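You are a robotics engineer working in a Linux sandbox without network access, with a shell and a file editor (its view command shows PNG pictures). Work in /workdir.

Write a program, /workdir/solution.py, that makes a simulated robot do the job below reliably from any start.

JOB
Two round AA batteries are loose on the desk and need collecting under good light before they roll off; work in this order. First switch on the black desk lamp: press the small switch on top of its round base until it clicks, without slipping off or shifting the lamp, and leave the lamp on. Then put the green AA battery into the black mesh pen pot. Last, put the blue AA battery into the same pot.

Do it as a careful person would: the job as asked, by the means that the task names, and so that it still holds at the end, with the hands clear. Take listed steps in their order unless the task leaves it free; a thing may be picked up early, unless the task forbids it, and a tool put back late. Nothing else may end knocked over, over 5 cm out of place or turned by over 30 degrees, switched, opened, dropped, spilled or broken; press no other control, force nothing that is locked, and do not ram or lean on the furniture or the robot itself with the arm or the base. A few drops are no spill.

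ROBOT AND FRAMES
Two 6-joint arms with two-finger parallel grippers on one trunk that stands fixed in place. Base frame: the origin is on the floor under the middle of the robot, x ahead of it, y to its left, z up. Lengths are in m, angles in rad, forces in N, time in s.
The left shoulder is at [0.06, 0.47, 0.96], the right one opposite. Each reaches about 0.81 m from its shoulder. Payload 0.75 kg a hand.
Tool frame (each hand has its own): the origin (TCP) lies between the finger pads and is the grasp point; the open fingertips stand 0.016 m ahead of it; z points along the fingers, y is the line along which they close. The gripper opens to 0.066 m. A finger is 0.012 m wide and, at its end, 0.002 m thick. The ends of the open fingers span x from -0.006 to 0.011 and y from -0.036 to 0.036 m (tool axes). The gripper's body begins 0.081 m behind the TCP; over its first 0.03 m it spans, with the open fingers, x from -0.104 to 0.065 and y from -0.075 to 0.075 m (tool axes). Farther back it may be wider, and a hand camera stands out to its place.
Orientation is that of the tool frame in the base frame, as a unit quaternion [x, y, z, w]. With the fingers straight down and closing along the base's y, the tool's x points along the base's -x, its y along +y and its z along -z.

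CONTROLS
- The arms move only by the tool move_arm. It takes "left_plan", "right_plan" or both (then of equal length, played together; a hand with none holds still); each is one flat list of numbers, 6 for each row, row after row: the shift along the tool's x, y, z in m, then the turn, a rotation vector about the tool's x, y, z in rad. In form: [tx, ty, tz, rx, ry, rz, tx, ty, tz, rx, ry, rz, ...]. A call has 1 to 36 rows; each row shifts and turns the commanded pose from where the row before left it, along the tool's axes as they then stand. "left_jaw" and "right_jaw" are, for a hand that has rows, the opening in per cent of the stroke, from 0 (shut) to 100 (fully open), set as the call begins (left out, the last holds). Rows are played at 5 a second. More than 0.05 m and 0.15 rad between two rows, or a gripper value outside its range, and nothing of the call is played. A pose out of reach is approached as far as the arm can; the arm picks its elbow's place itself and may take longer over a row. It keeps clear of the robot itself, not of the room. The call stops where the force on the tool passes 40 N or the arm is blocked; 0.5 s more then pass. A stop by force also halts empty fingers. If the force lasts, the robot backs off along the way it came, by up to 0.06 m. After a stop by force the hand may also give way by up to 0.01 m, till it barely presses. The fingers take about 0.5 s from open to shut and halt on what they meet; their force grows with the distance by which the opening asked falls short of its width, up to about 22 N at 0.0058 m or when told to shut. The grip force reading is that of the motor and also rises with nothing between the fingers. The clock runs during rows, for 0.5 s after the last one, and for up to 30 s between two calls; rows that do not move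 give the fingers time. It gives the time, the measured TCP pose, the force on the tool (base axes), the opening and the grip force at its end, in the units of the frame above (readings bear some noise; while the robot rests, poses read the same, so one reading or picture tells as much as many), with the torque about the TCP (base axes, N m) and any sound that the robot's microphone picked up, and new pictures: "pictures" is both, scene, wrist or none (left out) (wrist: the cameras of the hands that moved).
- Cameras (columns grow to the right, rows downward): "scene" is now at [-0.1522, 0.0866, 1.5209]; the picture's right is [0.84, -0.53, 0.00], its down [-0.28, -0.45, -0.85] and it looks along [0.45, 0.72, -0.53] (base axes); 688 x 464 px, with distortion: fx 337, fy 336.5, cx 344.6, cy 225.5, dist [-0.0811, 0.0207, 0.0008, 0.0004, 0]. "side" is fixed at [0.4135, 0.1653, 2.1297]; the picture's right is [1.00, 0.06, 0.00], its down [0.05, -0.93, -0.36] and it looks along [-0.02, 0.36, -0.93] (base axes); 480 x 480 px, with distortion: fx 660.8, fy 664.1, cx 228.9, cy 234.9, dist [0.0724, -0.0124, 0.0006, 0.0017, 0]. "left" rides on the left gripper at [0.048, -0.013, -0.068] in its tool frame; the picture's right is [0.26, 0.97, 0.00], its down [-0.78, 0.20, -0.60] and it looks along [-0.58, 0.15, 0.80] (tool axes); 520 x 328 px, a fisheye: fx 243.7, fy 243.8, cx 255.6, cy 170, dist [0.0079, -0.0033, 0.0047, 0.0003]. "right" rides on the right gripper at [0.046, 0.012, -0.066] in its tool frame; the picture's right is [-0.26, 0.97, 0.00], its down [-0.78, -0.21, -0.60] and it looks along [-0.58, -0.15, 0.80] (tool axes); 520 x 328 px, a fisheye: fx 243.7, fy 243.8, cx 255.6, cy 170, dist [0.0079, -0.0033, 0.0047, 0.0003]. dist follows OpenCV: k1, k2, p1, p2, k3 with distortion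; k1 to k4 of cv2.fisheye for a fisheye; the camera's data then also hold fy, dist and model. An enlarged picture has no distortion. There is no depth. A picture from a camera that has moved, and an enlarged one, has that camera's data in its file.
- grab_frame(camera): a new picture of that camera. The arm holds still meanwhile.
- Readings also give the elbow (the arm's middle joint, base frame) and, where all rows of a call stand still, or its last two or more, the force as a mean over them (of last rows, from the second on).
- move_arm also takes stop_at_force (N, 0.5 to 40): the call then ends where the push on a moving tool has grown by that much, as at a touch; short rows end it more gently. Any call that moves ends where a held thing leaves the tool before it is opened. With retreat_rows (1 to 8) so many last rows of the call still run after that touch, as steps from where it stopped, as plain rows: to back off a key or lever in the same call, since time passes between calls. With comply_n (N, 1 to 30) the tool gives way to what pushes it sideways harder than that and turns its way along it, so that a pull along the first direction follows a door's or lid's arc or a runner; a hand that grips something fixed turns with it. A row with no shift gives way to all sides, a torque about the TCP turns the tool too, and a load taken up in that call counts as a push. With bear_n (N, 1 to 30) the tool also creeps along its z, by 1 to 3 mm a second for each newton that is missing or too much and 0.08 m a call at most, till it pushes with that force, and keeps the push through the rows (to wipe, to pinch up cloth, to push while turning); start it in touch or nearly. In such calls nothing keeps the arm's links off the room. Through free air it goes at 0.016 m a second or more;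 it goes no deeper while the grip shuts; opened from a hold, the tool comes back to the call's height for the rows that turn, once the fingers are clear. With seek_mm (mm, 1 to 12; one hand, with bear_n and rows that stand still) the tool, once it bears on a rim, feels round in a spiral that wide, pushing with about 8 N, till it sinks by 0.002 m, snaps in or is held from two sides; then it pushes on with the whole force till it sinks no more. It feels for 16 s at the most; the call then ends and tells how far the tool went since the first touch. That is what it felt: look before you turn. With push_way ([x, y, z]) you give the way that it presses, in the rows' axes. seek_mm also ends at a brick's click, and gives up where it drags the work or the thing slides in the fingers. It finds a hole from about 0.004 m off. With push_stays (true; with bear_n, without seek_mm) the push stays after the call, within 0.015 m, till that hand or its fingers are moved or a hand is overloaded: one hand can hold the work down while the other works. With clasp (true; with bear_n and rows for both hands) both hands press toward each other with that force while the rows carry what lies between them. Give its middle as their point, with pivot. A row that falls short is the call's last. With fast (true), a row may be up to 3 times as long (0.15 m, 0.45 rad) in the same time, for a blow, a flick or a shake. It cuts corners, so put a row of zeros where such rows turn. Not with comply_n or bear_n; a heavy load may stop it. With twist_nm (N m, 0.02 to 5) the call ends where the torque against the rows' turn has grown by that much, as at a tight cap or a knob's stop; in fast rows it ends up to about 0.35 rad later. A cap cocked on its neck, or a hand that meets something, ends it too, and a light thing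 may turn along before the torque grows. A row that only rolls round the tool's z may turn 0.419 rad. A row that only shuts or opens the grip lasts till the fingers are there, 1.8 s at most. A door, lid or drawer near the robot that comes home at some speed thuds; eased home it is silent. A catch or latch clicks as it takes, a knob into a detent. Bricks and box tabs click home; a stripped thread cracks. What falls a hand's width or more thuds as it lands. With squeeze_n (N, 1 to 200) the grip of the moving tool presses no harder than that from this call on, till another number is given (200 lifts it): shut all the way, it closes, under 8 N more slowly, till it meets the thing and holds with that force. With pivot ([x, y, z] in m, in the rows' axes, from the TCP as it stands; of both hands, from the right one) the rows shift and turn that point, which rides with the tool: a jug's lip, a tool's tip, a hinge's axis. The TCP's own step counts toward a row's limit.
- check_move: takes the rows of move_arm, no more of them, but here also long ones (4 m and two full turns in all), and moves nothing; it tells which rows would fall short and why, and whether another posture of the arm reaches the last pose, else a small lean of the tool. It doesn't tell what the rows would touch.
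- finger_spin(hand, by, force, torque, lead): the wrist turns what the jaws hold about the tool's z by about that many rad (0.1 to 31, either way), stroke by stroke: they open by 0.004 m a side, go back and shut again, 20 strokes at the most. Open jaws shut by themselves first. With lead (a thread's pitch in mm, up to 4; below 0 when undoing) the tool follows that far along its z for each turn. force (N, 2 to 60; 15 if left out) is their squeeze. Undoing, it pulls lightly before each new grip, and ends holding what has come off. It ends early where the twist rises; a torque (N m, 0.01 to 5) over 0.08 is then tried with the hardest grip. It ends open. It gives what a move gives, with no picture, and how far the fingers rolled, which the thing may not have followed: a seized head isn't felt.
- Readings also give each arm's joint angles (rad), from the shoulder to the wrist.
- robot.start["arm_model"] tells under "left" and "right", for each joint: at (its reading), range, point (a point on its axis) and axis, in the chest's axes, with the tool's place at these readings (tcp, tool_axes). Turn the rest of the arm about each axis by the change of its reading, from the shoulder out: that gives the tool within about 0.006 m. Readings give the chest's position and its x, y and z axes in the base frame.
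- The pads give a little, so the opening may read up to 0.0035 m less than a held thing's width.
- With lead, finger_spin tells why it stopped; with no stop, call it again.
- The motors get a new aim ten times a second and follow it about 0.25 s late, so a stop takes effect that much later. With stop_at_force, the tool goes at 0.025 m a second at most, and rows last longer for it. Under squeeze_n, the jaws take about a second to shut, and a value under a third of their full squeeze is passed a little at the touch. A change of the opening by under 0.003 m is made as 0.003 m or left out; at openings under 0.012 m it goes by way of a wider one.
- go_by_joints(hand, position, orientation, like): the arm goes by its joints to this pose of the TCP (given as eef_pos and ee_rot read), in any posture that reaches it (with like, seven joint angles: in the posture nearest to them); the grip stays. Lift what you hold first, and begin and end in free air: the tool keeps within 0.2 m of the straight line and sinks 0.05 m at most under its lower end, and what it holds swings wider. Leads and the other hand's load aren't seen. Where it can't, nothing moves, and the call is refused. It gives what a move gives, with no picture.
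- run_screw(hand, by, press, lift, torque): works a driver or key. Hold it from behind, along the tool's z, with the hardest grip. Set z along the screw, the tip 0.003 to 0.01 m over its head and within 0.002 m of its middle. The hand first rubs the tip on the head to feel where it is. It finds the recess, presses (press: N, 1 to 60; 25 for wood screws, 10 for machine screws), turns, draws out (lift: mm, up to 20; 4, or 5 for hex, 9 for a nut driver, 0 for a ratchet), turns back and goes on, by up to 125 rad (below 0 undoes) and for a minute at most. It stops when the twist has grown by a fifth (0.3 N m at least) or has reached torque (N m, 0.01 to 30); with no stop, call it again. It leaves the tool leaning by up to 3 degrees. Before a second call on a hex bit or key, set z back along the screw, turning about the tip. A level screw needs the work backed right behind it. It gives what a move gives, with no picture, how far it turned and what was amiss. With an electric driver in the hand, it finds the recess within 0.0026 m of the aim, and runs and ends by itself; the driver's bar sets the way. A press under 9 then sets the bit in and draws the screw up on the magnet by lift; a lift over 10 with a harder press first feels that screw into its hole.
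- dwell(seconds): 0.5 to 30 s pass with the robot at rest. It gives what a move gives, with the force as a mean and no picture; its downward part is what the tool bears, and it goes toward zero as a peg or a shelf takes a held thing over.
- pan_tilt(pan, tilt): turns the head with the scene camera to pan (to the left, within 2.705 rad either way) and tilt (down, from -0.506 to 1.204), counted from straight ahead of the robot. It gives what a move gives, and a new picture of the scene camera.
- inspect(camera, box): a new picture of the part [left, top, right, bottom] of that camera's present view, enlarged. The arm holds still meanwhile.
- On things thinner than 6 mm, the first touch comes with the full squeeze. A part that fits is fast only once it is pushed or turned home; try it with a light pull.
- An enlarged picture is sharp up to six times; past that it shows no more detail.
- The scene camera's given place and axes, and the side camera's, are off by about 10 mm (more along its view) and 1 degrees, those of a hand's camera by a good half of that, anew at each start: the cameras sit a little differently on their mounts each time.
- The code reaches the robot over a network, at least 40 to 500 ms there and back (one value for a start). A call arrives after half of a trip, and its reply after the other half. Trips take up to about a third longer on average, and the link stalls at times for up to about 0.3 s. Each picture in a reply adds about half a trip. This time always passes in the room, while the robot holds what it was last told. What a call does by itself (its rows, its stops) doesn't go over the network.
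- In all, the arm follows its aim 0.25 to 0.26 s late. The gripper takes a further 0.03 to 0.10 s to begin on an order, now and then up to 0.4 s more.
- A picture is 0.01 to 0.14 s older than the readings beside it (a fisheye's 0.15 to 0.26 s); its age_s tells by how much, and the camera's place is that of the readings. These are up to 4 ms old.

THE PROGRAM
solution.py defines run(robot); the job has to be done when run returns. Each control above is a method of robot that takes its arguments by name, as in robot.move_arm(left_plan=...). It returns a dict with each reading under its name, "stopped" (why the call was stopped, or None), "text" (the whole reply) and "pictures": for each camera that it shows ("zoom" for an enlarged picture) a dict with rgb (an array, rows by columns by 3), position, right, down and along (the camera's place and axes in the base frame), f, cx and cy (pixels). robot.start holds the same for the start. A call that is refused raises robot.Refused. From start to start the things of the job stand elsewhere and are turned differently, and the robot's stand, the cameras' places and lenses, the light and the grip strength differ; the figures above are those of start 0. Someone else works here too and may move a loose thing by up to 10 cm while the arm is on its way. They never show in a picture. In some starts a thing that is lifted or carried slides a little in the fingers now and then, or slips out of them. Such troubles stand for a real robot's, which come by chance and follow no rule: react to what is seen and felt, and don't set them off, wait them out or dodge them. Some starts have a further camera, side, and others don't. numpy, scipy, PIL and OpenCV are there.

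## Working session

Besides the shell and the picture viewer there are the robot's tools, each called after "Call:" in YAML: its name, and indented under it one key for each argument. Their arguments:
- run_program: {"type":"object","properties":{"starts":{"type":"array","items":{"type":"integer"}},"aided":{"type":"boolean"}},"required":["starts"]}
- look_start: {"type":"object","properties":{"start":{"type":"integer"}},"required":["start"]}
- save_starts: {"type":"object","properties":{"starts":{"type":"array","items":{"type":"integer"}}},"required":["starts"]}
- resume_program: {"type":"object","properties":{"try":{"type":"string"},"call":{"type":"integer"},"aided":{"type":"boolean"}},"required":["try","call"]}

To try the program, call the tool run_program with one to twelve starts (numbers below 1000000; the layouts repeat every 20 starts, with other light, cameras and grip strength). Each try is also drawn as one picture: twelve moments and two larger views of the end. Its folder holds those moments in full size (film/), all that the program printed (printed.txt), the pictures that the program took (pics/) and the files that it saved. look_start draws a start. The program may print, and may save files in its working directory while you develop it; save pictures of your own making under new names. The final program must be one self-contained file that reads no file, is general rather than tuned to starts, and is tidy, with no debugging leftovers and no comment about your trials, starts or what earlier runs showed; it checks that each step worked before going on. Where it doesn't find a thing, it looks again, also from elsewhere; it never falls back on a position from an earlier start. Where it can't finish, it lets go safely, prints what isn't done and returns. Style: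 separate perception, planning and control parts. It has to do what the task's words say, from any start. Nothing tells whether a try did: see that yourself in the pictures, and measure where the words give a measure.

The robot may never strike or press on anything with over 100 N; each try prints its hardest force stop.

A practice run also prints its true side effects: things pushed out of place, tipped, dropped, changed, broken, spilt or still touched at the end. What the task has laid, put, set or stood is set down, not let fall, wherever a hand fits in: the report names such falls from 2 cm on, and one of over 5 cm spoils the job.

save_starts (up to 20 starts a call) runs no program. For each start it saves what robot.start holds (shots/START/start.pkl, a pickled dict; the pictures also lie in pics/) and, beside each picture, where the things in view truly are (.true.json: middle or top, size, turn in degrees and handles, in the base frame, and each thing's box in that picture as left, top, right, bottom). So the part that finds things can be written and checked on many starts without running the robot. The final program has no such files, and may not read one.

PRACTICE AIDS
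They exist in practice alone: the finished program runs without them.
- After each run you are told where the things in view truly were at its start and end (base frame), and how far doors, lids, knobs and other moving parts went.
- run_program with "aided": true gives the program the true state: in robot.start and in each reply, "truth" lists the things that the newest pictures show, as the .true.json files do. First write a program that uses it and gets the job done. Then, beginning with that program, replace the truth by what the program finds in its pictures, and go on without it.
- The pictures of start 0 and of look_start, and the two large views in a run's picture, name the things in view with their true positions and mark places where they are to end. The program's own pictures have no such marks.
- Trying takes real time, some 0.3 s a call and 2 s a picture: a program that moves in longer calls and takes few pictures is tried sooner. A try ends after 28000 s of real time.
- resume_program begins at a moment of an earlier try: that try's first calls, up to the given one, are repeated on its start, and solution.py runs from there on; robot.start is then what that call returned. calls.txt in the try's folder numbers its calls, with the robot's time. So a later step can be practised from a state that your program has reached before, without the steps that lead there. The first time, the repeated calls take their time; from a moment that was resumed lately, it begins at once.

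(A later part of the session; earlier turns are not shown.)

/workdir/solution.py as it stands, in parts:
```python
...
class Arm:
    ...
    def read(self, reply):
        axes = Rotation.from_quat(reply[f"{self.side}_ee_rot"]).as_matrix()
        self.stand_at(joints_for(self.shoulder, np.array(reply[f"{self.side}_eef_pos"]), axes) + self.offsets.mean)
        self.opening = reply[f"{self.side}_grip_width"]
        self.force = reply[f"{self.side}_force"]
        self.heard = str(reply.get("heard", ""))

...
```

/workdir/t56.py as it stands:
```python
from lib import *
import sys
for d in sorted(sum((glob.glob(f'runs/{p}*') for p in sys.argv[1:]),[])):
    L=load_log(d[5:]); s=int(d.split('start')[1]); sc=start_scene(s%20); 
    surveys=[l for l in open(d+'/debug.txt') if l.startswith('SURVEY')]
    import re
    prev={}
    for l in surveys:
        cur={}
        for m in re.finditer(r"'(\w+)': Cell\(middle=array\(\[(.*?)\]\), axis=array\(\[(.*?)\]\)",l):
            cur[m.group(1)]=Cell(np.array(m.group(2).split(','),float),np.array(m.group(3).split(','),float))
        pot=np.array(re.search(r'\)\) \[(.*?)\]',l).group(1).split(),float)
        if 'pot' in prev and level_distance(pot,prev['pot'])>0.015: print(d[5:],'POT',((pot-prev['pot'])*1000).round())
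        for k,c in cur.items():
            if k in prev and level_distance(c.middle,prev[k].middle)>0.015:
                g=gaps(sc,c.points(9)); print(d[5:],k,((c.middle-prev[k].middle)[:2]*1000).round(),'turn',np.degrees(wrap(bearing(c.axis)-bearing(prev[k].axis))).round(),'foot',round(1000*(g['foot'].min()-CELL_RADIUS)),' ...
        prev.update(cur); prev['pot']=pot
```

Call:
run_program:
  starts: [161,150,151,132,153,134,155,156,137,138,139]

```text
start 161: the program ran to its end; ended at 317 s after 171 calls; force stops 0; side effects: none; picture: runs/055_start161/film.png
truly, at the start (base frame, m): desk lamp switch middle [0.517, -0.177, 0.782], slid to -0.0 (shut 0.0, open 0.002); rechargeable cell middle [0.32, 0.079, 0.767], turned 99.0 degrees; pen pot middle [0.493, 0.063, 0.809], turned -119.0 degrees; rechargeable cell middle [0.386, 0.014, 0.767], turned -48.0 degrees; desk lamp middle [0.47, -0.249, 0.988], turned 0.0 degrees
truly, at the end (base frame, m): desk lamp switch middle [0.517, -0.177, 0.782], slid to -0.0 (shut 0.0, open 0.002); rechargeable cell middle [0.475, 0.056, 0.771], turned 111.0 degrees; pen pot middle [0.493, 0.063, 0.809], turned -119.0 degrees; rechargeable cell middle [0.508, 0.062, 0.771], turned -113.0 degrees
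truly, parts that move: desk lamp switch slides from 0 (shut) to 2 (open) mm: -0 at the start, -0 to 1.2 on the way, -0 at the end; fn key slides from 0 (shut) to 4 (open) mm: -0 at the start, -0 to -0 on the way, -0 at the end; menu key slides from 0 (shut) to 4 (open) mm: -0 at the start, -0 to -0 on the way, -0 at the end; right control key slides from 0 (shut) to 4 (open) mm: -0 at the start, -0 to -0 on the way, -0 at the end; left key slides from 0 (shut) to 4 (open) mm: -0 at the start, -0 to -0 on the way, -0 at the end; down key slides from 0 (shut) to 4 (open) mm: -0 at the start, -0 to -0 on the way, -0 at the end; space key slides from 0 (shut) to 4 (open) mm: -0 at the start, -0 to -0 on the way, -0 at the end; right key slides from 0 (shut) to 4 (open) mm: -0 at the start, -0 to -0 on the way, -0 at the end
Trouble: the green battery no longer lies as it did
Done.

start 150: the program ran to its end; ended at 282 s after 145 calls; force stops 0; side effects: none; picture: runs/055_start150/film.png
truly, at the start (base frame, m): desk lamp switch middle [0.467, -0.127, 0.782], slid to -0.0 (shut 0.0, open 0.002); rechargeable cell middle [0.367, 0.037, 0.767], turned -15.0 degrees; pen pot middle [0.46, 0.082, 0.809], turned 85.0 degrees; rechargeable cell middle [0.328, 0.123, 0.767], turned -140.0 degrees; desk lamp middle [0.42, -0.199, 0.988], turned 0.0 degrees; notebook middle [0.56, 0.29, 0.766], turned -2.0 degrees; water bowl middle [0.66, 0.103, 0.786], turned -90.0 degrees
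truly, at the end (base frame, m): desk lamp switch middle [0.467, -0.127, 0.782], slid to -0.0 (shut 0.0, open 0.002); rechargeable cell middle [0.475, 0.095, 0.771], turned -50.0 degrees; pen pot middle [0.46, 0.082, 0.809], turned 85.0 degrees; rechargeable cell middle [0.458, 0.064, 0.771], turned 174.0 degrees
truly, parts that move: desk lamp switch slides from 0 (shut) to 2 (open) mm: -0 at the start, -0 to 1 on the way, -0 at the end; right key slides from 0 (shut) to 4 (open) mm: -0 at the start, -0 to -0 on the way, -0 at the end; down key slides from 0 (shut) to 4 (open) mm: -0 at the start, -0 to -0 on the way, -0 at the end; end key slides from 0 (shut) to 4 (open) mm: -0 at the start, -0 to -0 on the way, -0 at the end; up key slides from 0 (shut) to 4 (open) mm: -0 at the start, -0 to -0 on the way, -0 at the end; left key slides from 0 (shut) to 4 (open) mm: -0 at the start, -0 to -0 on the way, -0 at the end; page key slides from 0 (shut) to 4 (open) mm: -0 at the start, -0 to -0 on the way, -0 at the end; high g piano key turns from 0 (shut) to 4 (open) degrees: -0 at the start, -0 to -0 on the way, -0 at the end
Done.

start 151: the program ran to its end; ended at 271 s after 145 calls; force stops 0; side effects: none; picture: runs/055_start151/film.png
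truly, at the start (base frame, m): desk lamp switch middle [0.467, -0.127, 0.782], slid to -0.0 (shut 0.0, open 0.002); rechargeable cell middle [0.4, 0.035, 0.767], turned 80.0 degrees; pen pot middle [0.52, 0.084, 0.809], turned 69.0 degrees; rechargeable cell middle [0.321, 0.083, 0.767], turned -85.0 degrees; desk lamp middle [0.42, -0.199, 0.988], turned 0.0 degrees; notebook middle [0.56, 0.29, 0.766], turned -2.0 degrees; water bowl middle [0.66, 0.103, 0.786], turned -90.0 degrees
truly, at the end (base frame, m): desk lamp switch middle [0.467, -0.127, 0.782], slid to -0.0 (shut 0.0, open 0.002); rechargeable cell middle [0.51, 0.087, 0.771], turned -67.0 degrees; pen pot middle [0.521, 0.083, 0.809], turned 68.0 degrees; rechargeable cell middle [0.533, 0.078, 0.771], turned 94.0 degrees
truly, parts that move: desk lamp switch slides from 0 (shut) to 2 (open) mm: -0 at the start, -0 to 1.8 on the way, -0 at the end; left key slides from 0 (shut) to 4 (open) mm: -0 at the start, -0 to -0 on the way, -0 at the end; high g piano key turns from 0 (shut) to 4 (open) degrees: -0 at the start, -0 to -0 on the way, -0 at the end; high a piano key turns from 0 (shut) to 4 (open) degrees: -0 at the start, -0 to -0 on the way, -0 at the end; high d piano key turns from 0 (shut) to 4 (open) degrees: -0 at the start, -0 to -0 on the way, -0 at the end; high f piano key turns from 0 (shut) to 4 (open) degrees: -0 at the start, -0 to -0 on the way, -0 at the end; right control key slides from 0 (shut) to 4 (open) mm: -0 at the start, -0 to -0 on the way, -0 at the end; fn key slides from 0 (shut) to 4 (open) mm: -0 at the start, -0 to -0 on the way, -0 at the end
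Done.

start 132: the program ran to its end; ended at 338 s after 166 calls; force stops 0; side effects: none; picture: runs/055_start132/film.png
truly, at the start (base frame, m): desk lamp switch middle [0.467, -0.177, 0.782], slid to -0.0 (shut 0.0, open 0.002); rechargeable cell middle [0.422, 0.126, 0.767], turned -47.0 degrees; pen pot middle [0.514, 0.036, 0.809], turned 157.0 degrees; rechargeable cell middle [0.3, -0.161, 0.767], turned 123.0 degrees; desk lamp middle [0.42, -0.249, 0.988], turned 0.0 degrees; notebook middle [0.56, 0.24, 0.766], turned -2.0 degrees; water bowl middle [0.66, 0.053, 0.786], turned -90.0 degrees
truly, at the end (base frame, m): desk lamp switch middle [0.467, -0.177, 0.782], slid to -0.0 (shut 0.0, open 0.002); rechargeable cell middle [0.519, 0.036, 0.771], turned 144.0 degrees; pen pot middle [0.518, 0.035, 0.809], turned 157.0 degrees; rechargeable cell middle [0.53, 0.05, 0.771], turned -39.0 degrees
truly, parts that move: desk lamp switch slides from 0 (shut) to 2 (open) mm: -0 at the start, -0 to 1.2 on the way, -0 at the end; fn key slides from 0 (shut) to 4 (open) mm: -0 at the start, -0 to -0 on the way, -0 at the end; menu key slides from 0 (shut) to 4 (open) mm: -0 at the start, -0 to -0 on the way, -0 at the end; right control key slides from 0 (shut) to 4 (open) mm: -0 at the start, -0 to -0 on the way, -0 at the end; left key slides from 0 (shut) to 4 (open) mm: -0 at the start, -0 to -0 on the way, -0 at the end; down key slides from 0 (shut) to 4 (open) mm: -0 at the start, -0 to -0 on the way, -0 at the end; space key slides from 0 (shut) to 4 (open) mm: -0 at the start, -0 to -0 on the way, -0 at the end; right key slides from 0 (shut) to 4 (open) mm: -0 at the start, -0 to -0 on the way, -0 at the end
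Trouble: the green battery no longer lies as it did
Done.

start 153: the program ran to its end; ended at 282 s after 145 calls; force stops 0; side effects: none; picture: runs/055_start153/film.png
truly, at the start (base frame, m): desk lamp switch middle [0.467, -0.177, 0.782], slid to -0.0 (shut 0.0, open 0.002); rechargeable cell middle [0.294, 0.093, 0.767], turned -21.0 degrees; pen pot middle [0.519, 0.006, 0.809], turned 172.0 degrees; rechargeable cell middle [0.281, -0.073, 0.767], turned -73.0 degrees; desk lamp middle [0.42, -0.249, 0.988], turned 0.0 degrees; notebook middle [0.56, 0.24, 0.766], turned -2.0 degrees; water bowl middle [0.66, 0.053, 0.786], turned -90.0 degrees; sponge middle [0.55, 0.39, 0.776]
truly, at the end (base frame, m): desk lamp switch middle [0.467, -0.177, 0.782], slid to -0.0 (shut 0.0, open 0.002); rechargeable cell middle [0.508, 0.021, 0.771], turned 35.0 degrees; pen pot middle [0.519, 0.004, 0.809], turned 171.0 degrees; rechargeable cell middle [0.527, -0.003, 0.784], turned 129.0 degrees
truly, parts that move: desk lamp switch slides from 0 (shut) to 2 (open) mm: -0 at the start, -0 to 1.4 on the way, -0 at the end; right control key slides from 0 (shut) to 4 (open) mm: -0 at the start, -0 to -0 on the way, -0 at the end; left key slides from 0 (shut) to 4 (open) mm: -0 at the start, -0 to -0 on the way, -0 at the end; fn key slides from 0 (shut) to 4 (open) mm: -0 at the start, -0 to -0 on the way, -0 at the end; down key slides from 0 (shut) to 4 (open) mm: -0 at the start, -0 to -0 on the way, -0 at the end; menu key slides from 0 (shut) to 4 (open) mm: -0 at the start, -0 to -0 on the way, -0 at the end; right key slides from 0 (shut) to 4 (open) mm: -0 at the start, -0 to -0 on the way, -0 at the end; space key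 slides from 0 (shut) to 4 (open) mm: -0 at the start, -0 to -0 on the way, -0 at the end
Done.

start 134: the program ran to its end; ended at 254 s after 145 calls; force stops 0; side effects: none; picture: runs/055_start134/film.png
truly, at the start (base frame, m): desk lamp switch middle [0.467, -0.177, 0.782], slid to -0.0 (shut 0.0, open 0.002); rechargeable cell middle [0.302, -0.007, 0.767], turned -3.0 degrees; pen pot middle [0.466, 0.017, 0.809], turned 134.0 degrees; rechargeable cell middle [0.282, 0.077, 0.767], turned 44.0 degrees; desk lamp middle [0.42, -0.249, 0.988], turned 0.0 degrees; notebook middle [0.56, 0.24, 0.766], turned -2.0 degrees; sponge middle [0.55, 0.39, 0.776]; water bowl middle [0.66, 0.053, 0.786], turned -90.0 degrees
truly, at the end (base frame, m): desk lamp switch middle [0.467, -0.177, 0.782], slid to -0.0 (shut 0.0, open 0.002); rechargeable cell middle [0.476, 0.031, 0.771], turned 154.0 degrees; pen pot middle [0.466, 0.016, 0.809], turned 134.0 degrees; rechargeable cell middle [0.471, 0.002, 0.788], turned 96.0 degrees
truly, parts that move: desk lamp switch slides from 0 (shut) to 2 (open) mm: -0 at the start, -0 to 2 on the way, -0 at the end; right control key slides from 0 (shut) to 4 (open) mm: -0 at the start, -0 to -0 on the way, -0 at the end; left key slides from 0 (shut) to 4 (open) mm: -0 at the start, -0 to -0 on the way, -0 at the end; fn key slides from 0 (shut) to 4 (open) mm: -0 at the start, -0 to -0 on the way, -0 at the end; down key slides from 0 (shut) to 4 (open) mm: -0 at the start, -0 to -0 on the way, -0 at the end; menu key slides from 0 (shut) to 4 (open) mm: -0 at the start, -0 to -0 on the way, -0 at the end; right key slides from 0 (shut) to 4 (open) mm: -0 at the start, -0 to -0 on the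 way, -0 at the end; space key slides from 0 (shut) to 4 (open) mm: -0 at the start, -0 to -0 on the way, -0 at the end
Done.

start 155: the program ran to its end; ended at 317 s after 163 calls; force stops 0; side effects: none; picture: runs/055_start155/film.png
truly, at the start (base frame, m): desk lamp switch middle [0.517, -0.177, 0.782], slid to -0.0 (shut 0.0, open 0.002); rechargeable cell middle [0.357, 0.067, 0.767], turned -86.0 degrees; pen pot middle [0.555, 0.069, 0.809], turned 144.0 degrees; rechargeable cell middle [0.362, 0.001, 0.767], turned -69.0 degrees; desk lamp middle [0.47, -0.249, 0.988], turned 0.0 degrees
truly, at the end (base frame, m): desk lamp switch middle [0.517, -0.177, 0.782], slid to -0.0 (shut 0.0, open 0.002); rechargeable cell middle [0.544, 0.055, 0.771], turned -48.0 degrees; pen pot middle [0.558, 0.067, 0.809], turned 143.0 degrees; rechargeable cell middle [0.559, 0.084, 0.771], turned 178.0 degrees
truly, parts that move: desk lamp switch slides from 0 (shut) to 2 (open) mm: -0 at the start, -0 to 0.8 on the way, -0 at the end; fn key slides from 0 (shut) to 4 (open) mm: -0 at the start, -0 to -0 on the way, -0 at the end; menu key slides from 0 (shut) to 4 (open) mm: -0 at the start, -0 to -0 on the way, -0 at the end; right control key slides from 0 (shut) to 4 (open) mm: -0 at the start, -0 to -0 on the way, -0 at the end; left key slides from 0 (shut) to 4 (open) mm: -0 at the start, -0 to -0 on the way, -0 at the end; down key slides from 0 (shut) to 4 (open) mm: -0 at the start, -0 to -0 on the way, -0 at the end; space key slides from 0 (shut) to 4 (open) mm: -0 at the start, -0 to -0 on the way, -0 at the end; right key slides from 0 (shut) to 4 (open) mm: -0 at the start, -0 to -0 on the way, -0 at the end
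Trouble: the green battery no longer lies as it did
Done.

start 156: the program ran to its end; ended at 353 s after 171 calls; force stops 0; side effects: none; picture: runs/055_start156/film.png
truly, at the start (base frame, m): desk lamp switch middle [0.467, -0.077, 0.782], slid to -0.0 (shut 0.0, open 0.002); rechargeable cell middle [0.313, 0.153, 0.767], turned 68.0 degrees; pen pot middle [0.454, 0.115, 0.809], turned -90.0 degrees; rechargeable cell middle [0.282, -0.062, 0.767], turned -97.0 degrees; desk lamp middle [0.42, -0.149, 0.988], turned 0.0 degrees; notebook middle [0.56, 0.34, 0.766], turned -2.0 degrees
truly, at the end (base frame, m): desk lamp switch middle [0.467, -0.077, 0.782], slid to -0.0 (shut 0.0, open 0.002); rechargeable cell middle [0.439, 0.105, 0.771], turned 123.0 degrees; pen pot middle [0.454, 0.115, 0.809], turned -90.0 degrees; rechargeable cell middle [0.466, 0.118, 0.771], turned 106.0 degrees
truly, parts that move: desk lamp switch slides from 0 (shut) to 2 (open) mm: -0 at the start, -0 to 1.3 on the way, -0 at the end; right key slides from 0 (shut) to 4 (open) mm: -0 at the start, -0 to -0 on the way, -0 at the end; fn key slides from 0 (shut) to 4 (open) mm: -0 at the start, -0 to -0 on the way, -0 at the end; menu key slides from 0 (shut) to 4 (open) mm: -0 at the start, -0 to -0 on the way, -0 at the end; right control key slides from 0 (shut) to 4 (open) mm: -0 at the start, -0 to -0 on the way, -0 at the end; left key slides from 0 (shut) to 4 (open) mm: -0 at the start, -0 to -0 on the way, -0 at the end; down key slides from 0 (shut) to 4 (open) mm: -0 at the start, -0 to -0 on the way, -0 at the end; space key slides from 0 (shut) to 4 (open) mm: -0 at the start, -0 to -0 on the way, -0 at the end
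Trouble: the green battery no longer lies as it did
Done.

start 137: the program ran to its end; ended at 282 s after 151 calls; force stops 0; side effects: none; picture: runs/055_start137/film.png
truly, at the start (base frame, m): desk lamp switch middle [0.517, -0.177, 0.782], slid to -0.0 (shut 0.0, open 0.002); rechargeable cell middle [0.352, 0.025, 0.767], turned 145.0 degrees; pen pot middle [0.534, 0.054, 0.809], turned -83.0 degrees; rechargeable cell middle [0.44, 0.01, 0.767], turned -103.0 degrees; desk lamp middle [0.47, -0.249, 0.988], turned 0.0 degrees
truly, at the end (base frame, m): desk lamp switch middle [0.517, -0.177, 0.782], slid to -0.0 (shut 0.0, open 0.002); rechargeable cell middle [0.544, 0.07, 0.771], turned -22.0 degrees; pen pot middle [0.537, 0.053, 0.809], turned -83.0 degrees; rechargeable cell middle [0.536, 0.036, 0.771], turned 0.0 degrees
truly, parts that move: desk lamp switch slides from 0 (shut) to 2 (open) mm: -0 at the start, -0 to 1.5 on the way, -0 at the end; fn key slides from 0 (shut) to 4 (open) mm: -0 at the start, -0 to -0 on the way, -0 at the end; menu key slides from 0 (shut) to 4 (open) mm: -0 at the start, -0 to -0 on the way, -0 at the end; right control key slides from 0 (shut) to 4 (open) mm: -0 at the start, -0 to -0 on the way, -0 at the end; left key slides from 0 (shut) to 4 (open) mm: -0 at the start, -0 to -0 on the way, -0 at the end; down key slides from 0 (shut) to 4 (open) mm: -0 at the start, -0 to -0 on the way, -0 at the end; space key slides from 0 (shut) to 4 (open) mm: -0 at the start, -0 to -0 on the way, -0 at the end; right key slides from 0 (shut) to 4 (open) mm: -0 at the start, -0 to -0 on the way, -0 at the end
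Done.

start 138: the program ran to its end; ended at 275 s after 145 calls; force stops 0; side effects: none; picture: runs/055_start138/film.png
truly, at the start (base frame, m): desk lamp switch middle [0.517, -0.177, 0.782], slid to -0.0 (shut 0.0, open 0.002); rechargeable cell middle [0.378, 0.153, 0.767], turned 74.0 degrees; pen pot middle [0.482, 0.057, 0.809], turned 23.0 degrees; rechargeable cell middle [0.358, 0.056, 0.767], turned -120.0 degrees; desk lamp middle [0.47, -0.249, 0.988], turned 0.0 degrees; notebook middle [0.61, 0.24, 0.766], turned -2.0 degrees; sponge middle [0.6, 0.39, 0.776]
truly, at the end (base frame, m): desk lamp switch middle [0.517, -0.177, 0.782], slid to -0.0 (shut 0.0, open 0.002); rechargeable cell middle [0.498, 0.067, 0.771], turned -53.0 degrees; pen pot middle [0.482, 0.056, 0.809], turned 23.0 degrees; rechargeable cell middle [0.481, 0.048, 0.771], turned -27.0 degrees
truly, parts that move: desk lamp switch slides from 0 (shut) to 2 (open) mm: -0 at the start, -0 to 1 on the way, -0 at the end; fn key slides from 0 (shut) to 4 (open) mm: -0 at the start, -0 to -0 on the way, -0 at the end; menu key slides from 0 (shut) to 4 (open) mm: -0 at the start, -0 to -0 on the way, -0 at the end; right control key slides from 0 (shut) to 4 (open) mm: -0 at the start, -0 to -0 on the way, -0 at the end; left key slides from 0 (shut) to 4 (open) mm: -0 at the start, -0 to -0 on the way, -0 at the end; down key slides from 0 (shut) to 4 (open) mm: -0 at the start, -0 to -0 on the way, -0 at the end; space key slides from 0 (shut) to 4 (open) mm: -0 at the start, -0 to -0 on the way, -0 at the end; right key slides from 0 (shut) to 4 (open) mm: -0 at the start, -0 to -0 on the way, -0 at the end
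Done.

start 139: the program ran to its end; ended at 278 s after 147 calls; force stops 0; side effects: none; picture: runs/055_start139/film.png
truly, at the start (base frame, m): desk lamp switch middle [0.467, -0.177, 0.782], slid to -0.0 (shut 0.0, open 0.002); rechargeable cell middle [0.337, 0.02, 0.767], turned 66.0 degrees; pen pot middle [0.432, 0.064, 0.809], turned -130.0 degrees; rechargeable cell middle [0.282, -0.095, 0.767], turned -105.0 degrees; desk lamp middle [0.42, -0.249, 0.988], turned 0.0 degrees; notebook middle [0.56, 0.24, 0.766], turned -2.0 degrees
truly, at the end (base frame, m): desk lamp switch middle [0.467, -0.177, 0.782], slid to -0.0 (shut 0.0, open 0.002); rechargeable cell middle [0.415, 0.064, 0.771], turned 86.0 degrees; pen pot middle [0.432, 0.063, 0.809], turned -130.0 degrees; rechargeable cell middle [0.44, 0.061, 0.771], turned 104.0 degrees
truly, parts that move: desk lamp switch slides from 0 (shut) to 2 (open) mm: -0 at the start, -0 to 1.9 on the way, -0 at the end; right control key slides from 0 (shut) to 4 (open) mm: -0 at the start, -0 to -0 on the way, -0 at the end; fn key slides from 0 (shut) to 4 (open) mm: -0 at the start, -0 to -0 on the way, -0 at the end; menu key slides from 0 (shut) to 4 (open) mm: -0 at the start, -0 to -0 on the way, -0 at the end; left key slides from 0 (shut) to 4 (open) mm: -0 at the start, -0 to -0 on the way, -0 at the end; down key slides from 0 (shut) to 4 (open) mm: -0 at the start, -0 to -0 on the way, -0 at the end; right key slides from 0 (shut) to 4 (open) mm: -0 at the start, -0 to -0 on the way, -0 at the end; space key slides from 0 (shut) to 4 (open) mm: -0 at the start, -0 to -0 on the way, -0 at the end
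Done.
```

```bash
cd /workdir && python3 t56.py 055; python3 build.py && awk 'length>120' solution.py | wc -l; grep -n -i "debug\|start [0-9]\|trial\|earlier\|open(\|pickle\|truth\|TODO" solution.py; python3 -m pyflakes solution.py 2>&1 | head; python3 - <<'EOF'
import re,ast
s=open('/workdir/solution.py').read(); t=ast.parse(s)
names=set()
for n in ast.walk(t):
    if isinstance(n,(ast.FunctionDef,ast.ClassDef)): names.add(n.name)
for n in t.body:
    if isinstance(n,ast.Assign):
        for x in ast.walk(n.targets[0]):
            if isinstance(x,ast.Name): names.add(x.id)
print([n for n in names if len(re.findall(r'\b'+n+r'\b',s))<2])
EOF
cat src/10_view.py | grep -v "if DEBUG"
```

```text
055_start132 green [ 8. 87.] turn 93.0 foot 250 pot 141 deck 219
055_start155 green [-55.  43.] turn 2.0 foot 195 pot 205 deck 105
055_start156 green [ 48. -83.] turn 2.0 foot 25 pot 42 deck 158
055_start161 green [-34. -41.] turn -2.0 foot 152 pot 162 deck 88
1558 lines
0
python3.13: No module named pyflakes
[]
# ------------------------------------------------------------------ perception

class View:
    """One picture with its camera."""

    def __init__(self, picture, origin=None, axes=None):
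        self.rgb = np.asarray(picture["rgb"], np.float32)
        self.grey = self.rgb.mean(2)
        self.size = np.array(self.grey.shape[::-1])
        if origin is None:
            origin = picture["position"]
            axes = np.column_stack([picture["right"], picture["down"], picture["along"]])
        self.origin = np.array(origin, float)
        self.axes = Rotation.from_matrix(axes).as_matrix()
        self.focal = np.array([picture["f"], picture.get("fy", picture["f"])], float)
        self.centre = np.array([picture["cx"], picture["cy"]], float)
        self.dist = np.array(picture.get("dist", np.zeros(5)), float)
        self.fisheye = picture.get("model") == "fisheye"
        self._smooth = {}

    def project(self, points):
        """Pixels of points; those outside the lens's field land far off the picture."""
        x, y, z = np.moveaxis((points - self.origin) @ self.axes, -1, 0)
        k = self.dist
        radius = np.maximum(np.hypot(x, y), 1e-9)
        if self.fisheye:
            angle = np.arctan2(radius, z)
            seen = angle < 1.08
            a2 = angle * angle
            scale = angle * (1 + a2 * (k[0] + a2 * (k[1] + a2 * (k[2] + a2 * k[3])))) / radius
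            u, v = x * scale, y * scale
        else:
            seen = radius < 2.0 * z
            x, y = x / np.maximum(z, 1e-3), y / np.maximum(z, 1e-3)
            r2 = x * x + y * y
            scale = 1 + r2 * (k[0] + r2 * (k[1] + r2 * k[4]))
            u = x * scale + 2 * k[2] * x * y + k[3] * (r2 + 2 * x * x)
            v = y * scale + 2 * k[3] * x * y + k[2] * (r2 + 2 * y * y)
        return np.where(seen[..., None], np.stack([u, v], -1) * self.focal + self.centre, -1e4)

    def rays(self, pixels):
        pixels = np.asarray(pixels, float)
        flat = ((pixels - self.centre) / self.focal).reshape(-1, 1, 2)
        lens = cv2.fisheye if self.fisheye else cv2
        xy = lens.undistortPoints(flat, np.eye(3), self.dist).reshape(pixels.shape)
        return unit(np.concatenate([xy, np.ones_like(xy[..., :1])], -1) @ self.axes.T)

    def on_level(self, pixels, z):
        rays = self.rays(pixels)
        return self.origin + rays * ((z - self.origin[2]) / np.minimum(rays[..., 2:], -0.02))

    def holds(self, pixels, border=2):
        return np.all((pixels > border) & (pixels < self.size - 1 - border), -1)

    def pixels_per_m(self, point):
        offset = point - self.origin
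        return self.focal[0] / (np.linalg.norm(offset) if self.fisheye else offset @ self.axes[:, 2])

    def without_wires(self, point):
        """The view with the dark wires of a mesh at this point wiped out."""
        size = 2 * round(MESH_WIRE / 2 * self.pixels_per_m(point)) + 1
        wiped = copy(self)
        wiped.grey = cv2.morphologyEx(cv2.GaussianBlur(self.grey, (0, 0), 0.6), cv2.MORPH_CLOSE,
                                      cv2.getStructuringElement(cv2.MORPH_ELLIPSE, (size, size)))
        wiped._smooth = {}
        return wiped

    def brightness(self, pixels, blur=0.7):
        blur = round(float(blur), 1)
        if blur not in self._smooth:
            self._smooth[blur] = cv2.GaussianBlur(self.grey, (0, 0), blur)
        return ndimage.map_coordinates(self._smooth[blur], [pixels[..., 1], pixels[..., 0]],
                                       order=1, mode="nearest")


# An outline is an array (3, ..., n, 3): points, directions along it, and
# directions toward the side that is expected to look lighter.

def line(start, end, lighter, count):
    share = (np.arange(count)[:, None] + 0.5) / count
    start, end, lighter = (np.asarray(v, float)[..., None, :] for v in (start, end, lighter))
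    return np.stack(np.broadcast_arrays(start + share * (end - start), unit(end - start), lighter))


def arc(centre, radius, middle, half, count, lighter=1):
    """Part of a level circle; lighter is 1 for its outside and -1 for its inside."""
    share = (2 * np.arange(count) + 1) / count - 1
    angle = np.asarray(middle)[..., None] + np.asarray(half)[..., None] * share
    out = heading(angle)
    return np.stack(np.broadcast_arrays(centre[..., None, :] + radius * out,
                                        heading(angle + np.pi / 2), lighter * out))


def flanks(view, start, end, radius, count):
    """The two edges of a dark rod as the camera sees it."""
    across = unit(np.cross(end - start, start - view.origin))
    return join(*(line(start + radius * side, end + radius * side, side, count) for side in (across, -across)))


def join(*outlines):
    return np.concatenate(outlines, -2)


def shifted(outline, shifts):
    return np.stack(np.broadcast_arrays(outline[0] + shifts[..., None, :], outline[1], outline[2]))


def trace(view, outline):
    """Pixels of an outline, and its normals in the picture toward the lighter side."""
    points, along, lighter = outline
    pixels = view.project(points)
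    tangent = unit(view.project(points + 1e-4 * along) - pixels)
    normal = tangent[..., ::-1] * [1, -1]
    side = np.sum(normal * (view.project(points + 1e-4 * lighter) - pixels), -1, keepdims=True)
    return pixels, normal * np.sign(side)


def contrast(view, outline, step):
    """How well the picture shows each outline: -1 to 1 for each of its points."""
    pixels, normal = trace(view, outline)
    light, dark = (view.brightness(pixels + s * normal, max(0.6 * step, 0.5)) for s in (step, -step))
    return np.tanh((light - dark) / (0.1 * (light + dark) + 2)) * view.holds(pixels)


def nearest_edges(view, outline, reach):
    """For each point of an outline: the best edge across it, the normal and a weight."""
    pixels, normal = trace(view, outline)
    offsets = np.arange(-reach - 1.5, reach + 1.6, 0.5)
    profile = view.brightness(pixels[:, None] + offsets[:, None] * normal[:, None])
    rise = profile[:, 4:] - profile[:, :-4]
    offsets = offsets[2:-2]
    strength = np.clip(rise / (0.15 * (profile[:, 4:] + profile[:, :-4]) + 3), 0, None)
    peak = (rise[:, 1:-1] >= rise[:, :-2]) & (rise[:, 1:-1] > rise[:, 2:])
    merit = peak * strength[:, 1:-1] * np.exp(-0.5 * (offsets[1:-1] / reach) ** 2)
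    row, best = np.arange(len(pixels)), merit.argmax(1) + 1
    before, at, after = (rise[row, best + i] for i in (-1, 0, 1))
    shift = offsets[best] + np.clip(0.25 * (after - before) / np.maximum(2 * at - before - after, 1e-6), -0.5, 0.5)
    weight = np.minimum(strength[row, best], 1) * (merit.max(1) > 0) * view.holds(pixels)
    return pixels + shift[:, None] * normal, normal, weight


def fit_outlines(views, model, start, spread, reaches):
    """Move the parameters of model(parameters, view) until its outlines lie on edges.

    spread is how far each parameter may be from start, reaches the pixels searched in
    each round. Returns the parameters and the share of points that found their edge.
    """
    start, spread = np.asarray(start, float), np.asarray(spread, float)
    x = np.zeros(len(start))

    def pixels(at):
        return np.concatenate([v.project(model(start + at * spread, v)[0]) for v in views])

    for reach in reaches:
        found = [nearest_edges(v, model(start + x * spread, v), reach) for v in views]
        edge, normal, weight = (np.concatenate(part) for part in zip(*found))
        here = pixels(x)
        miss = np.sum((edge - here) * normal, 1)
        slope = np.stack([np.sum((pixels(x + 1e-3 * e) - here) * normal, 1) / 1e-3
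                          for e in np.eye(len(x))], 1)
        weight = weight * (np.abs(slope).max(1) < 1e4)
        step = np.zeros(len(x))
        for scale in np.geomspace(reach, max(0.15 * reach, 0.5), 6):
            w = weight / (1 + ((miss - slope @ step) / scale) ** 2) ** 2
            step = np.linalg.solve(slope.T @ (w[:, None] * slope) + np.eye(len(x)), slope.T @ (w * miss) - x)
        x = x + step
    hit = (np.abs(miss - slope @ step) < 1.0) & (weight > 0.25)
    return start + x * spread, float(hit.mean())


def place_scores(view, model, places, step):
    """How well model(places, view) fits the picture at each of the places."""
    return np.concatenate([contrast(view, model(part, view), step).mean(-1)
                           for part in np.array_split(places, len(places) // 3000 + 1)])


def peaks(places, score, apart, count):
    """The places with the best scores that lie apart from each other; each with its score."""
    found = []
    for _ in range(count):
        found.append((places[score.argmax()], float(score.max())))
        score = np.where(np.linalg.norm(places - found[-1][0], axis=1) < apart, -np.inf, score)
    return found


def fix_place(view, model, guess, doubt, detail, depth=0.0):
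    """Place and score of a thing whose edges are detail or more apart; places near the guess are preferred.

    It lies within doubt of the guess: on its level or, given a depth, across the line of sight
    and within that depth along it.
    """
    scale, sight = view.pixels_per_m(guess), guess - view.origin
    across = np.linalg.svd([sight if depth else UP])[2][1:]
    step = max(detail / 2 * scale, 1.0)
    shifts = np.arange(-doubt, doubt, max(0.8 * step / scale, doubt / 50))
    stride = detail / np.ptp(model(guess, view)[0][:, 0])
    layers = round(depth / np.linalg.norm(sight) / stride)
    stretch = 1 + stride * np.arange(-layers, layers + 1)[:, None, None]
    places = view.origin + (stretch * (sight + np.column_stack(grid(shifts, shifts)) @ across)).reshape(-1, 3)
    remoteness = np.linalg.norm(places - guess, axis=1) / max(doubt, depth)
    place = places[(place_scores(view, model, places, step) - 0.1 * remoteness).argmax()]
    ways = np.vstack([across, unit(place - view.origin)])
    x, _ = fit_outlines([view], lambda x, _: model(place + x @ ways, view), np.zeros(3),
                        [0.004, 0.004, max(depth, 0.0005)], [2 * step, 1.2 * step + 1, 2])
    place = place + x @ ways
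    return place, float(contrast(view, model(place, view), step).mean())


def desk_places(view, shoulders):
    """Places on the desk that are in the picture and within an arm's reach."""
    places = np.column_stack(grid(np.arange(-0.2, 0.85, 0.005), np.arange(-1.25, 1.25, 0.005), [DESK_Z]))
    return places[within_reach(places, shoulders) & view.holds(view.project(places))]


def within_reach(places, shoulders):
    beside_deck = np.any(np.abs(places - DECK_MIDDLE)[..., :2] > DECK_HALF[:2], -1)
    return beside_deck & (np.min([level_distance(places, s) for s in shoulders.values()], 0) < REACH)
```

```bash
cd /workdir && (sed -n 30,60p src/12_hand.py; cat src/16_cell.py; sed -n 1,58p src/30_plan.py; sed -n 233,360p src/30_plan.py) | grep -v "if DEBUG"
```

```text
            for shift, _ in peaks(shifts, score, 0.003, 10)]
    error, share = max(fits, key=lambda fit: fit[1])
    return origin + error[:3], turn(error[3:]) @ axes, share


def fit_head_mount(views, feet):
    """The shift and turn of the head camera on its mount with which all views agree on one foot."""
    seen = [(foot - view.origin) @ view.axes for view, foot in zip(views, feet)]

    def misfit(x):
        parts = [x[:6] / [0.01, 0.01, 0.02, 0.018, 0.018, 0.018]]
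        for view, offset in zip(views, seen):
            expected = ((np.array([*x[6:], DESK_Z]) - view.origin) @ view.axes - x[:3]) @ turn(x[3:6])
            parts += [(unit(expected) - unit(offset)) / 0.001,
                      [(np.linalg.norm(expected) - np.linalg.norm(offset)) / 0.01]]
        return np.concatenate(parts)

    x = least_squares(misfit, [0] * 6 + list(feet[0][:2]), x_scale=0.01, loss="soft_l1", f_scale=2).x
    return x[:3], turn(x[3:6])


def colour_mask(view, colour):
    rgb = cv2.GaussianBlur(view.rgb, (0, 0), 0.6)
    own, others = rgb[..., COLOUR_CHANNELS[colour]], np.delete(rgb, COLOUR_CHANNELS[colour], 2).max(2)
    tint = (own - others) / (own + 15)
    return tint > 0.17 + np.clip(np.median(tint), -0.03, 0.08)


def colour_patches(view, colour, scale):
    """The pixels of each patch of a colour that could be a cell, at scale pixels a metre."""
    mask = colour_mask(view, colour)
    if scale > 1000:
        mask = ndimage.binary_opening(mask, np.ones((3, 3)))
    labels = ndimage.label(ndimage.maximum_filter(mask, 2 * int(0.003 * scale) + 3))[0] * mask
    patches = [np.argwhere(labels[box] == label)[:, ::-1] + [box[1].start, box[0].start]
               for label, box in enumerate(ndimage.find_objects(labels), 1)]
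    return [patch for patch in patches if 5e-5 < len(patch) / scale ** 2 < 3e-3]


def cell_surface(view, middle, axis, stations, half_angle):
    """Pixels of the side of a cell that faces the camera, at stations along its axis."""
    across = unit(np.cross(axis, view.origin - middle))
    along, angle = (v[:, None] for v in grid(stations, np.linspace(-half_angle, half_angle, 13)))
    return view.project(middle + along * axis
                        + CELL_RADIUS * (np.cos(angle) * np.cross(across, axis) + np.sin(angle) * across))


def fit_sleeve(view, patch, guess, normal, doubt):
    """Move a cell until its sleeve covers the patch; also the misfit in m.

    doubt is for its slide along and across its axis, its turn about the normal and its distance.
    """
    directions = heading(np.linspace(0, 2 * np.pi, 24, endpoint=False))[:, :2].T
    directions = directions[:, view.holds(patch[(patch @ directions).argmax(0)], border=0)]
    extent = (patch @ directions).max(0) + MASK_SHRINKAGE
    ends = np.array([-0.5, 0.5]) * (CELL_LENGTH - CELL_CAP)
    ways = np.array([guess.axis, np.cross(normal, guess.axis), np.zeros(3), unit(guess.sleeve - view.origin)])

    def moved(x):
        return Cell.with_sleeve(guess.sleeve + x @ ways, turn(x[2] * normal) @ guess.axis)

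    def misses(x):
        cell = moved(x)
        pixels = cell_surface(view, cell.sleeve, cell.axis, ends, 1.45)
        return ((pixels @ directions).max(0) - extent) / view.pixels_per_m(guess.middle)

    x = least_squares(lambda x: np.r_[misses(x) / 0.002, x / doubt], np.zeros(4), x_scale=[0.002, 0.002, 0.1, 0.002]).x
    return moved(x), float(np.sqrt(np.mean(misses(x) ** 2)))


def with_cap(view, cell):
    """The cell with its axis toward the metal cap, which is the end with more shine."""
    stations = (CELL_LENGTH - CELL_CAP) / 2 + np.linspace(0.15, 0.75, 5) * CELL_CAP
    shine = [view.brightness(cell_surface(view, cell.sleeve, end * cell.axis, stations, 1.0)) for end in (1, -1)]
    shine = [values.mean() + 2 * values.std() for values in shine]
    return Cell.with_sleeve(cell.sleeve, cell.axis if shine[0] > shine[1] else -cell.axis)


def lies_on_grey(view, place):
    pixels = view.project(place + 0.036 * heading(np.linspace(0, 2 * np.pi, 40)))
    column, row = np.clip(pixels.round().astype(int), 0, view.size - 1).T
    rgb = view.rgb[row, column]
    return np.mean(np.ptp(rgb, axis=1) / (rgb.max(1) + 15) < 0.42) > 0.8


def colour_spots(view, colour, near):
    """Small patches of a colour on the level of the point near, the closest first: pixels and places."""
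    spots = [(patch, view.on_level(patch, near[2])) for patch in colour_patches(view, colour, view.pixels_per_m(near))]
    spots = [(patch, points) for patch, points in spots
             if level_distance(points, points.mean(0)).max() < 0.8 * CELL_LENGTH and lies_on_grey(view, points.mean(0))]
    return sorted(spots, key=lambda spot: level_distance(spot[1].mean(0), near))


def lying_cell(view, colour, near, radius, depth=0.0001):
    """The cell of a colour that lies within radius of the point near, or None."""
    for patch, points in colour_spots(view, colour, near):
        middle = points.mean(0)
        axis = unit(np.linalg.svd(points - middle, full_matrices=False)[2][0] * [1, 1, 0])
        cell, misfit = fit_sleeve(view, patch, Cell.with_sleeve(middle, axis), UP, [0.02, 0.02, 2, depth])
        if level_distance(middle, near) < radius and misfit < 0.0015 + 1.8 / view.pixels_per_m(middle):
            return with_cap(view, cell)
    return None


def held_cell(view, colour, guess, closing):
    """The cell between the fingers, which may have slid across their closing line; None if unseen."""
    patches = colour_patches(view, colour, view.pixels_per_m(guess.sleeve))
    fits = [fit_sleeve(view, patch, guess, closing, [0.01, 0.003, 0.25, 0.0001]) for patch in patches]
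    fits = [fit for fit in fits if np.linalg.norm(fit[0].middle - guess.middle) < 0.02]
    cell, misfit = min(fits, key=lambda fit: fit[1], default=(None, np.inf))
    return cell if misfit < 0.003 else None


def shows_in_pot(view, colour, pot, heights):
    """Whether a good part of a coloured sleeve shows within the pot's wall at one of these heights."""
    disc = np.column_stack(grid(*[np.arange(-POT_RADIUS, POT_RADIUS, 0.001)] * 2, [0]))
    disc, mask, area = disc[np.linalg.norm(disc, axis=1) < POT_RADIUS - POT_RIM], colour_mask(view, colour), 0
    for height in heights:
        pixels = view.project(pot + height * UP + disc)
        column, row = pixels[view.holds(pixels)].round().astype(int).T
        area = max(area, mask[row, column].sum() * 0.001 ** 2)
    return area > 0.15 * 2 * CELL_RADIUS * (CELL_LENGTH - CELL_CAP)


# ------------------------------------------------------------------ planning

UPPER_ARM, ELBOW_OFFSET, FOREARM, HAND_LENGTH = 0.30585, 0.196, 0.3, 0.1997
TOOL_ON_WRIST = np.array([[0.0, 0, 1], [0, 1, 0], [-1, 0, 0]])
JOINT_LOW = np.array([-2.9, -1.7, 0.78, -2.85, 0.24, -2.9])
JOINT_HIGH = np.array([2.9, 1.19, 2.8, 2.85, 2.1, 2.9])
JOINT_STIFFNESS = np.array([150.0, 265, 227, 20, 37, 10])
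FOLDED = np.array([0.0, -0.65, 1.5, 0.0, 1.95, 0.0])
POINTING_DOWN = np.diag([-1.0, 1, -1])
MOUTH_IN_SIGHT = np.array([-0.045, 0, 0.17])  # from the hand's camera at its first look, in tool axes
POT_SHIFT = 0.028

# The gripper's body and its cameras as balls (x, y, z, radius) in the tool frame.
HAND_BALLS = np.array(
    [[x, y, -0.094, 0.021] for x in (-0.012, 0.012) for y in (-0.058, -0.03, 0, 0.03, 0.058)]
    + [[0.054, y, -0.078, 0.019] for y in (-0.013, 0.013)]
    + [[-0.088, 0, -0.118, 0.034], [-0.05, 0, -0.125, 0.03]]
    + [[0, 0, z, 0.036] for z in (-0.125, -0.15, -0.175, -0.2)])
SHOULDER_RADIUS = 0.08
FOREARM_RADII = np.array([0.05, 0.045, 0.036, 0.028, 0.028, 0.028, 0.03, 0.032, 0.034, 0.034])


def arm_frames(shoulder, joints):
    """Elbow, wrist, TCP and tool axes for joint angles (..., 6)."""
    waist, lift, bend, roll, pitch, twist = np.moveaxis(joints, -1, 0)
    upper = about(2, waist) @ about(1, lift + ELBOW_OFFSET)
    fore = about(2, waist) @ about(1, lift + bend - np.pi / 2)
    elbow = shoulder + UPPER_ARM * upper[..., 2]
    wrist = elbow + FOREARM * fore[..., 0]
    axes = fore @ about(0, roll) @ about(1, pitch) @ about(0, twist) @ TOOL_ON_WRIST
    return elbow, wrist, wrist + HAND_LENGTH * axes[..., 2], axes


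def joints_for(shoulder, tcp, axes):
    """Joint angles for tool poses. The elbow stays up and the wrist bent to one side."""
    wrist = tcp - HAND_LENGTH * axes[..., 2] - shoulder
    span = np.linalg.norm(wrist, axis=-1)
    rise = np.arcsin(wrist[..., 2] / span)
    upper, fore = (np.arccos(np.clip((a * a + span * span - b * b) / (2 * a * span), -1, 1))
                   for a, b in ((UPPER_ARM, FOREARM), (FOREARM, UPPER_ARM)))
    waist, lift, slope = bearing(wrist), np.pi / 2 - rise - upper - ELBOW_OFFSET, fore - rise
    m = np.swapaxes(about(2, waist) @ about(1, slope), -1, -2) @ axes @ TOOL_ON_WRIST.T
    return np.stack([waist, lift, slope - lift + np.pi / 2, np.arctan2(m[..., 1, 0], -m[..., 2, 0]),
                     np.arccos(np.clip(m[..., 0, 0], -1, 1)), np.arctan2(m[..., 0, 1], m[..., 0, 2])], -1)


def joint_room(joints):
    """How far the joints are from their limits; a straight wrist counts as one."""
    return np.minimum(joints - JOINT_LOW, JOINT_HIGH - joints).min(-1)


def point_slopes(shoulder, joints, point):
    """How a point of the tool moves with each joint: an array (6, 3)."""
    _, _, tcp, axes = arm_frames(shoulder, joints + 1e-5 * np.vstack([np.zeros(6), np.eye(6)]))
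    places = tcp + axes @ point
    return (places[1:] - places[0]) / 1e-5


    """The cell as deep in the pot as the fingers fit, the hand's camera looking steeply into it."""
    if held.endwise:
        return None
    aside, lean, flip = grid(np.radians(np.arange(-45, 46, 15)), np.radians(np.arange(10, 56, 7.5)), [0, np.pi])
    choices = tool_axes(bearing(scene.pot - shoulder) + aside, lean) @ about(2, flip)
    choices = choices if keep_axes is None else keep_axes[None]
    choice, ahead, depth = grid(range(len(choices)), np.arange(-0.016, 0.025, 0.004), np.arange(-0.016, 0.041, 0.008))
    axes = choices[choice]
    tips = scene.mouth - depth[:, None] * UP - ahead[:, None] * unit(axes[..., 0] * [1, 1, 0])
    tcp = tips - axes @ FINGERTIPS
    load = tcp[:, None] + held.points() @ np.swapaxes(axes, -1, -2)
    lowest = load[..., 2].min(1) - scene.mouth[2]
    inside = level_distance(load, scene.pot).max(1) < POT_RADIUS - POT_RIM - CELL_RADIUS - 0.004
    hover = (0.015 - np.minimum(lowest, -depth))[:, None] * UP
    sight = axes @ MOUTH_IN_SIGHT
    standoff = scene.mouth - sight - axes @ HAND_CAMERA - tcp
    standoff[:, 2] = np.maximum(standoff[:, 2], hover[:, 2] + 0.025)
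    liking = -0.18 * lowest + 0.06 * np.minimum(-unit(sight)[:, 2], 0.68)
    return best_approach(scene, side, shoulder, tcp[inside], axes[inside], hover[inside], standoff[inside],
                         held.width + RELEASE_PLAY, liking[inside], 0.009, held=held)


def plan_set_down(scene, side, shoulder, held):
    """The cell lying level on the free desk, if possible between the pot and the robot."""
    distance, aside, azimuth = grid([0.12, 0.16, 0.21], np.linspace(-1.6, 1.6, 13), np.radians(range(0, 360, 20)))
    places = scene.pot + distance[:, None] * heading(bearing(-scene.pot) + aside)
    axes = tool_axes(azimuth, -np.arcsin(held.axis[2]) * np.sign(held.axis[0]))
    opening = held.width + RELEASE_PLAY
    tcp = places + CELL_RADIUS * UP - axes @ held.middle
    tcp[:, 2] = np.maximum(tcp[:, 2], DESK_Z - (axes[:, 2] @ finger_balls(opening)[:, :3].T).min(1))
    liking = np.minimum(gaps(scene, places)["deck"], 0.12) - 0.1 * distance - 0.015 * np.abs(aside)
    up = np.broadcast_to(UP, tcp.shape)
    return best_approach(scene, side, shoulder, tcp, axes, 0.05 * up, 0.125 * up, opening, liking, 0.04,
                         held=held, touch=("desk",))


def plan_pick(scene, shoulders, colour):
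    """The best grasp; if possible one with which the cell need not be laid down on its way to the pot."""
    cell, others, grasps = scene.cells[colour], scene.without(colour), []
    for (side, shoulder), plan_grasp in product(shoulders.items(), (plan_cross_grasp, plan_end_grasp)):
        grasp = plan_grasp(others, side, shoulder, cell)
        if grasp is None:
            continue
        carrying = others, side, shoulder, cell.gripped(grasp.tcp, grasp.axes)
        release = plan_release(*carrying)
        if release or plan_set_down(*carrying):
            grasp.merit += release.merit if release else -1
            grasps.append(grasp)
    return best_of(grasps)


def plan_pot_shift(scene, shoulders, colour):
    """A small step of the pot that makes room for gripping a cell beside it, or None."""
    away = bearing(scene.pot - scene.cells[colour].middle)
    for step in POT_SHIFT * heading(away + np.radians([0, -30, 30, -60, 60])):
        shifted_scene = replace(scene, pot=scene.pot + step)
        free = min(gap for name, gap in gaps(shifted_scene, shifted_scene.pot).items() if name not in ("desk", "pot"))
        if free > POT_RADIUS and plan_pick(shifted_scene, shoulders, colour):
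            return step
    return None


def plan_pinch(scene, shoulders):
    """The fingers astride the pot's wall."""
    place, flank, pitch = map(np.radians, grid(range(0, 360, 15), [-90, 90], range(-30, 31, 10)))
    axes = tool_axes(place + flank, pitch)
    tcp = scene.mouth - 0.018 * UP + (POT_RADIUS - POT_RIM / 2) * heading(place) - axes @ FINGERTIPS
    standoff = scene.mouth - axes @ (MOUTH_IN_SIGHT + HAND_CAMERA) - tcp
    hover = np.broadcast_to(0.035 * UP, tcp.shape)
    return best_of(best_approach(scene, side, shoulder, tcp, axes, hover, standoff, 0.03, -0.02 * np.abs(pitch), 0.05,
                                 touch=("pot",)) for side, shoulder in shoulders.items())


def plan_lookout(scene, side, shoulder, place):
    """The hand's camera looking down on a place from well above."""
    axes = tool_axes(*map(np.radians, grid(range(0, 360, 20), range(-20, 31, 10))))
    tcp = place - axes @ (HAND_CAMERA + [-0.1, 0, 0.32])
    return best_approach(scene, side, shoulder, tcp, axes, 0 * tcp, 0 * tcp, FULL_OPENING, 0.3 * tcp[:, 2], 0.08)


def subdivide(shoulder, start, end, shift, angle):
    """Joint angles from start (left out) to end, the tool moving by at most shift and angle between them."""
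    _, _, tcp, axes = arm_frames(shoulder, np.linspace(start, end, 9))
    turns = Rotation.from_matrix(np.swapaxes(axes[:-1], 1, 2) @ axes[1:]).magnitude()
    count = max(8 * np.linalg.norm(np.diff(tcp, axis=0), axis=1).max() / shift, 8 * turns.max() / angle,
                np.abs(end - start).max() / (1.5 * angle))
    return np.linspace(start, end, int(count) + 2)[1:]


def path_cost(scene, shoulder, start, end, opening, held):
    """Cost and least gap of straight moves in joint space; nearness to things costs much."""
    start, end = np.broadcast_arrays(start, end)
    joints = start[:, None] + np.linspace(0, 1, 17)[1:-1, None] * (end - start)[:, None]
    each = clearances(scene, shoulder, joints, opening, held)
    gap = np.min(list(each.values()), (0, 1))
    low = np.maximum(POT_HEIGHT + 0.02 - each["desk"][0], 0)
    length = np.linalg.norm((end - start) * [0.5, 0.4, 0.3, 0.1, 0.15, 0.06], axis=-1)
    worry = (np.maximum(0.07 - gap, 0) / 0.01) ** 2 + 2 * (low / 0.02) ** 2
    return length * (1 + worry.mean(1)), gap.min(1)


def plan_path(scene, shoulder, start, goal, opening, held=None):
    """Corners of a path in joint space that stays clear of everything known."""
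    needed = min(0.025, 0.7 * clearance(scene, shoulder, np.array([start, goal]), opening, held).min())
    random = np.random.default_rng(0)

    def cost(a, b):
        value, gap = path_cost(scene, shoulder, a, b, opening, held)
        return value + 1e3 * (gap < needed)

    corners, total = [start, (2 * start + goal) / 3, (start + 2 * goal) / 3, goal], np.inf
    for spread in (1.0, 1.0, 0.6, 0.6, 0.3, 0.3, 0.15, 0.15):
        for i in (1, 2):
            tries = corners[i] + spread * random.normal(size=(40, 6)) * [0.35, 0.4, 0.4, 0.15, 0.3, 0.3]
            tries = np.vstack([corners[i], np.clip(tries, JOINT_LOW, JOINT_HIGH)])
            corners[i] = tries[(cost(corners[i - 1], tries) + cost(tries, corners[i + 1])).argmin()]
        before, total = total, cost(np.array(corners[:-1]), np.array(corners[1:])).sum()
        if total < 1e3 and spread < 0.5 and total > 0.97 * before:
            break
    if total >= 1e3:
        raise Trouble("there is no clear way for the arm")
    return corners[1:]
```

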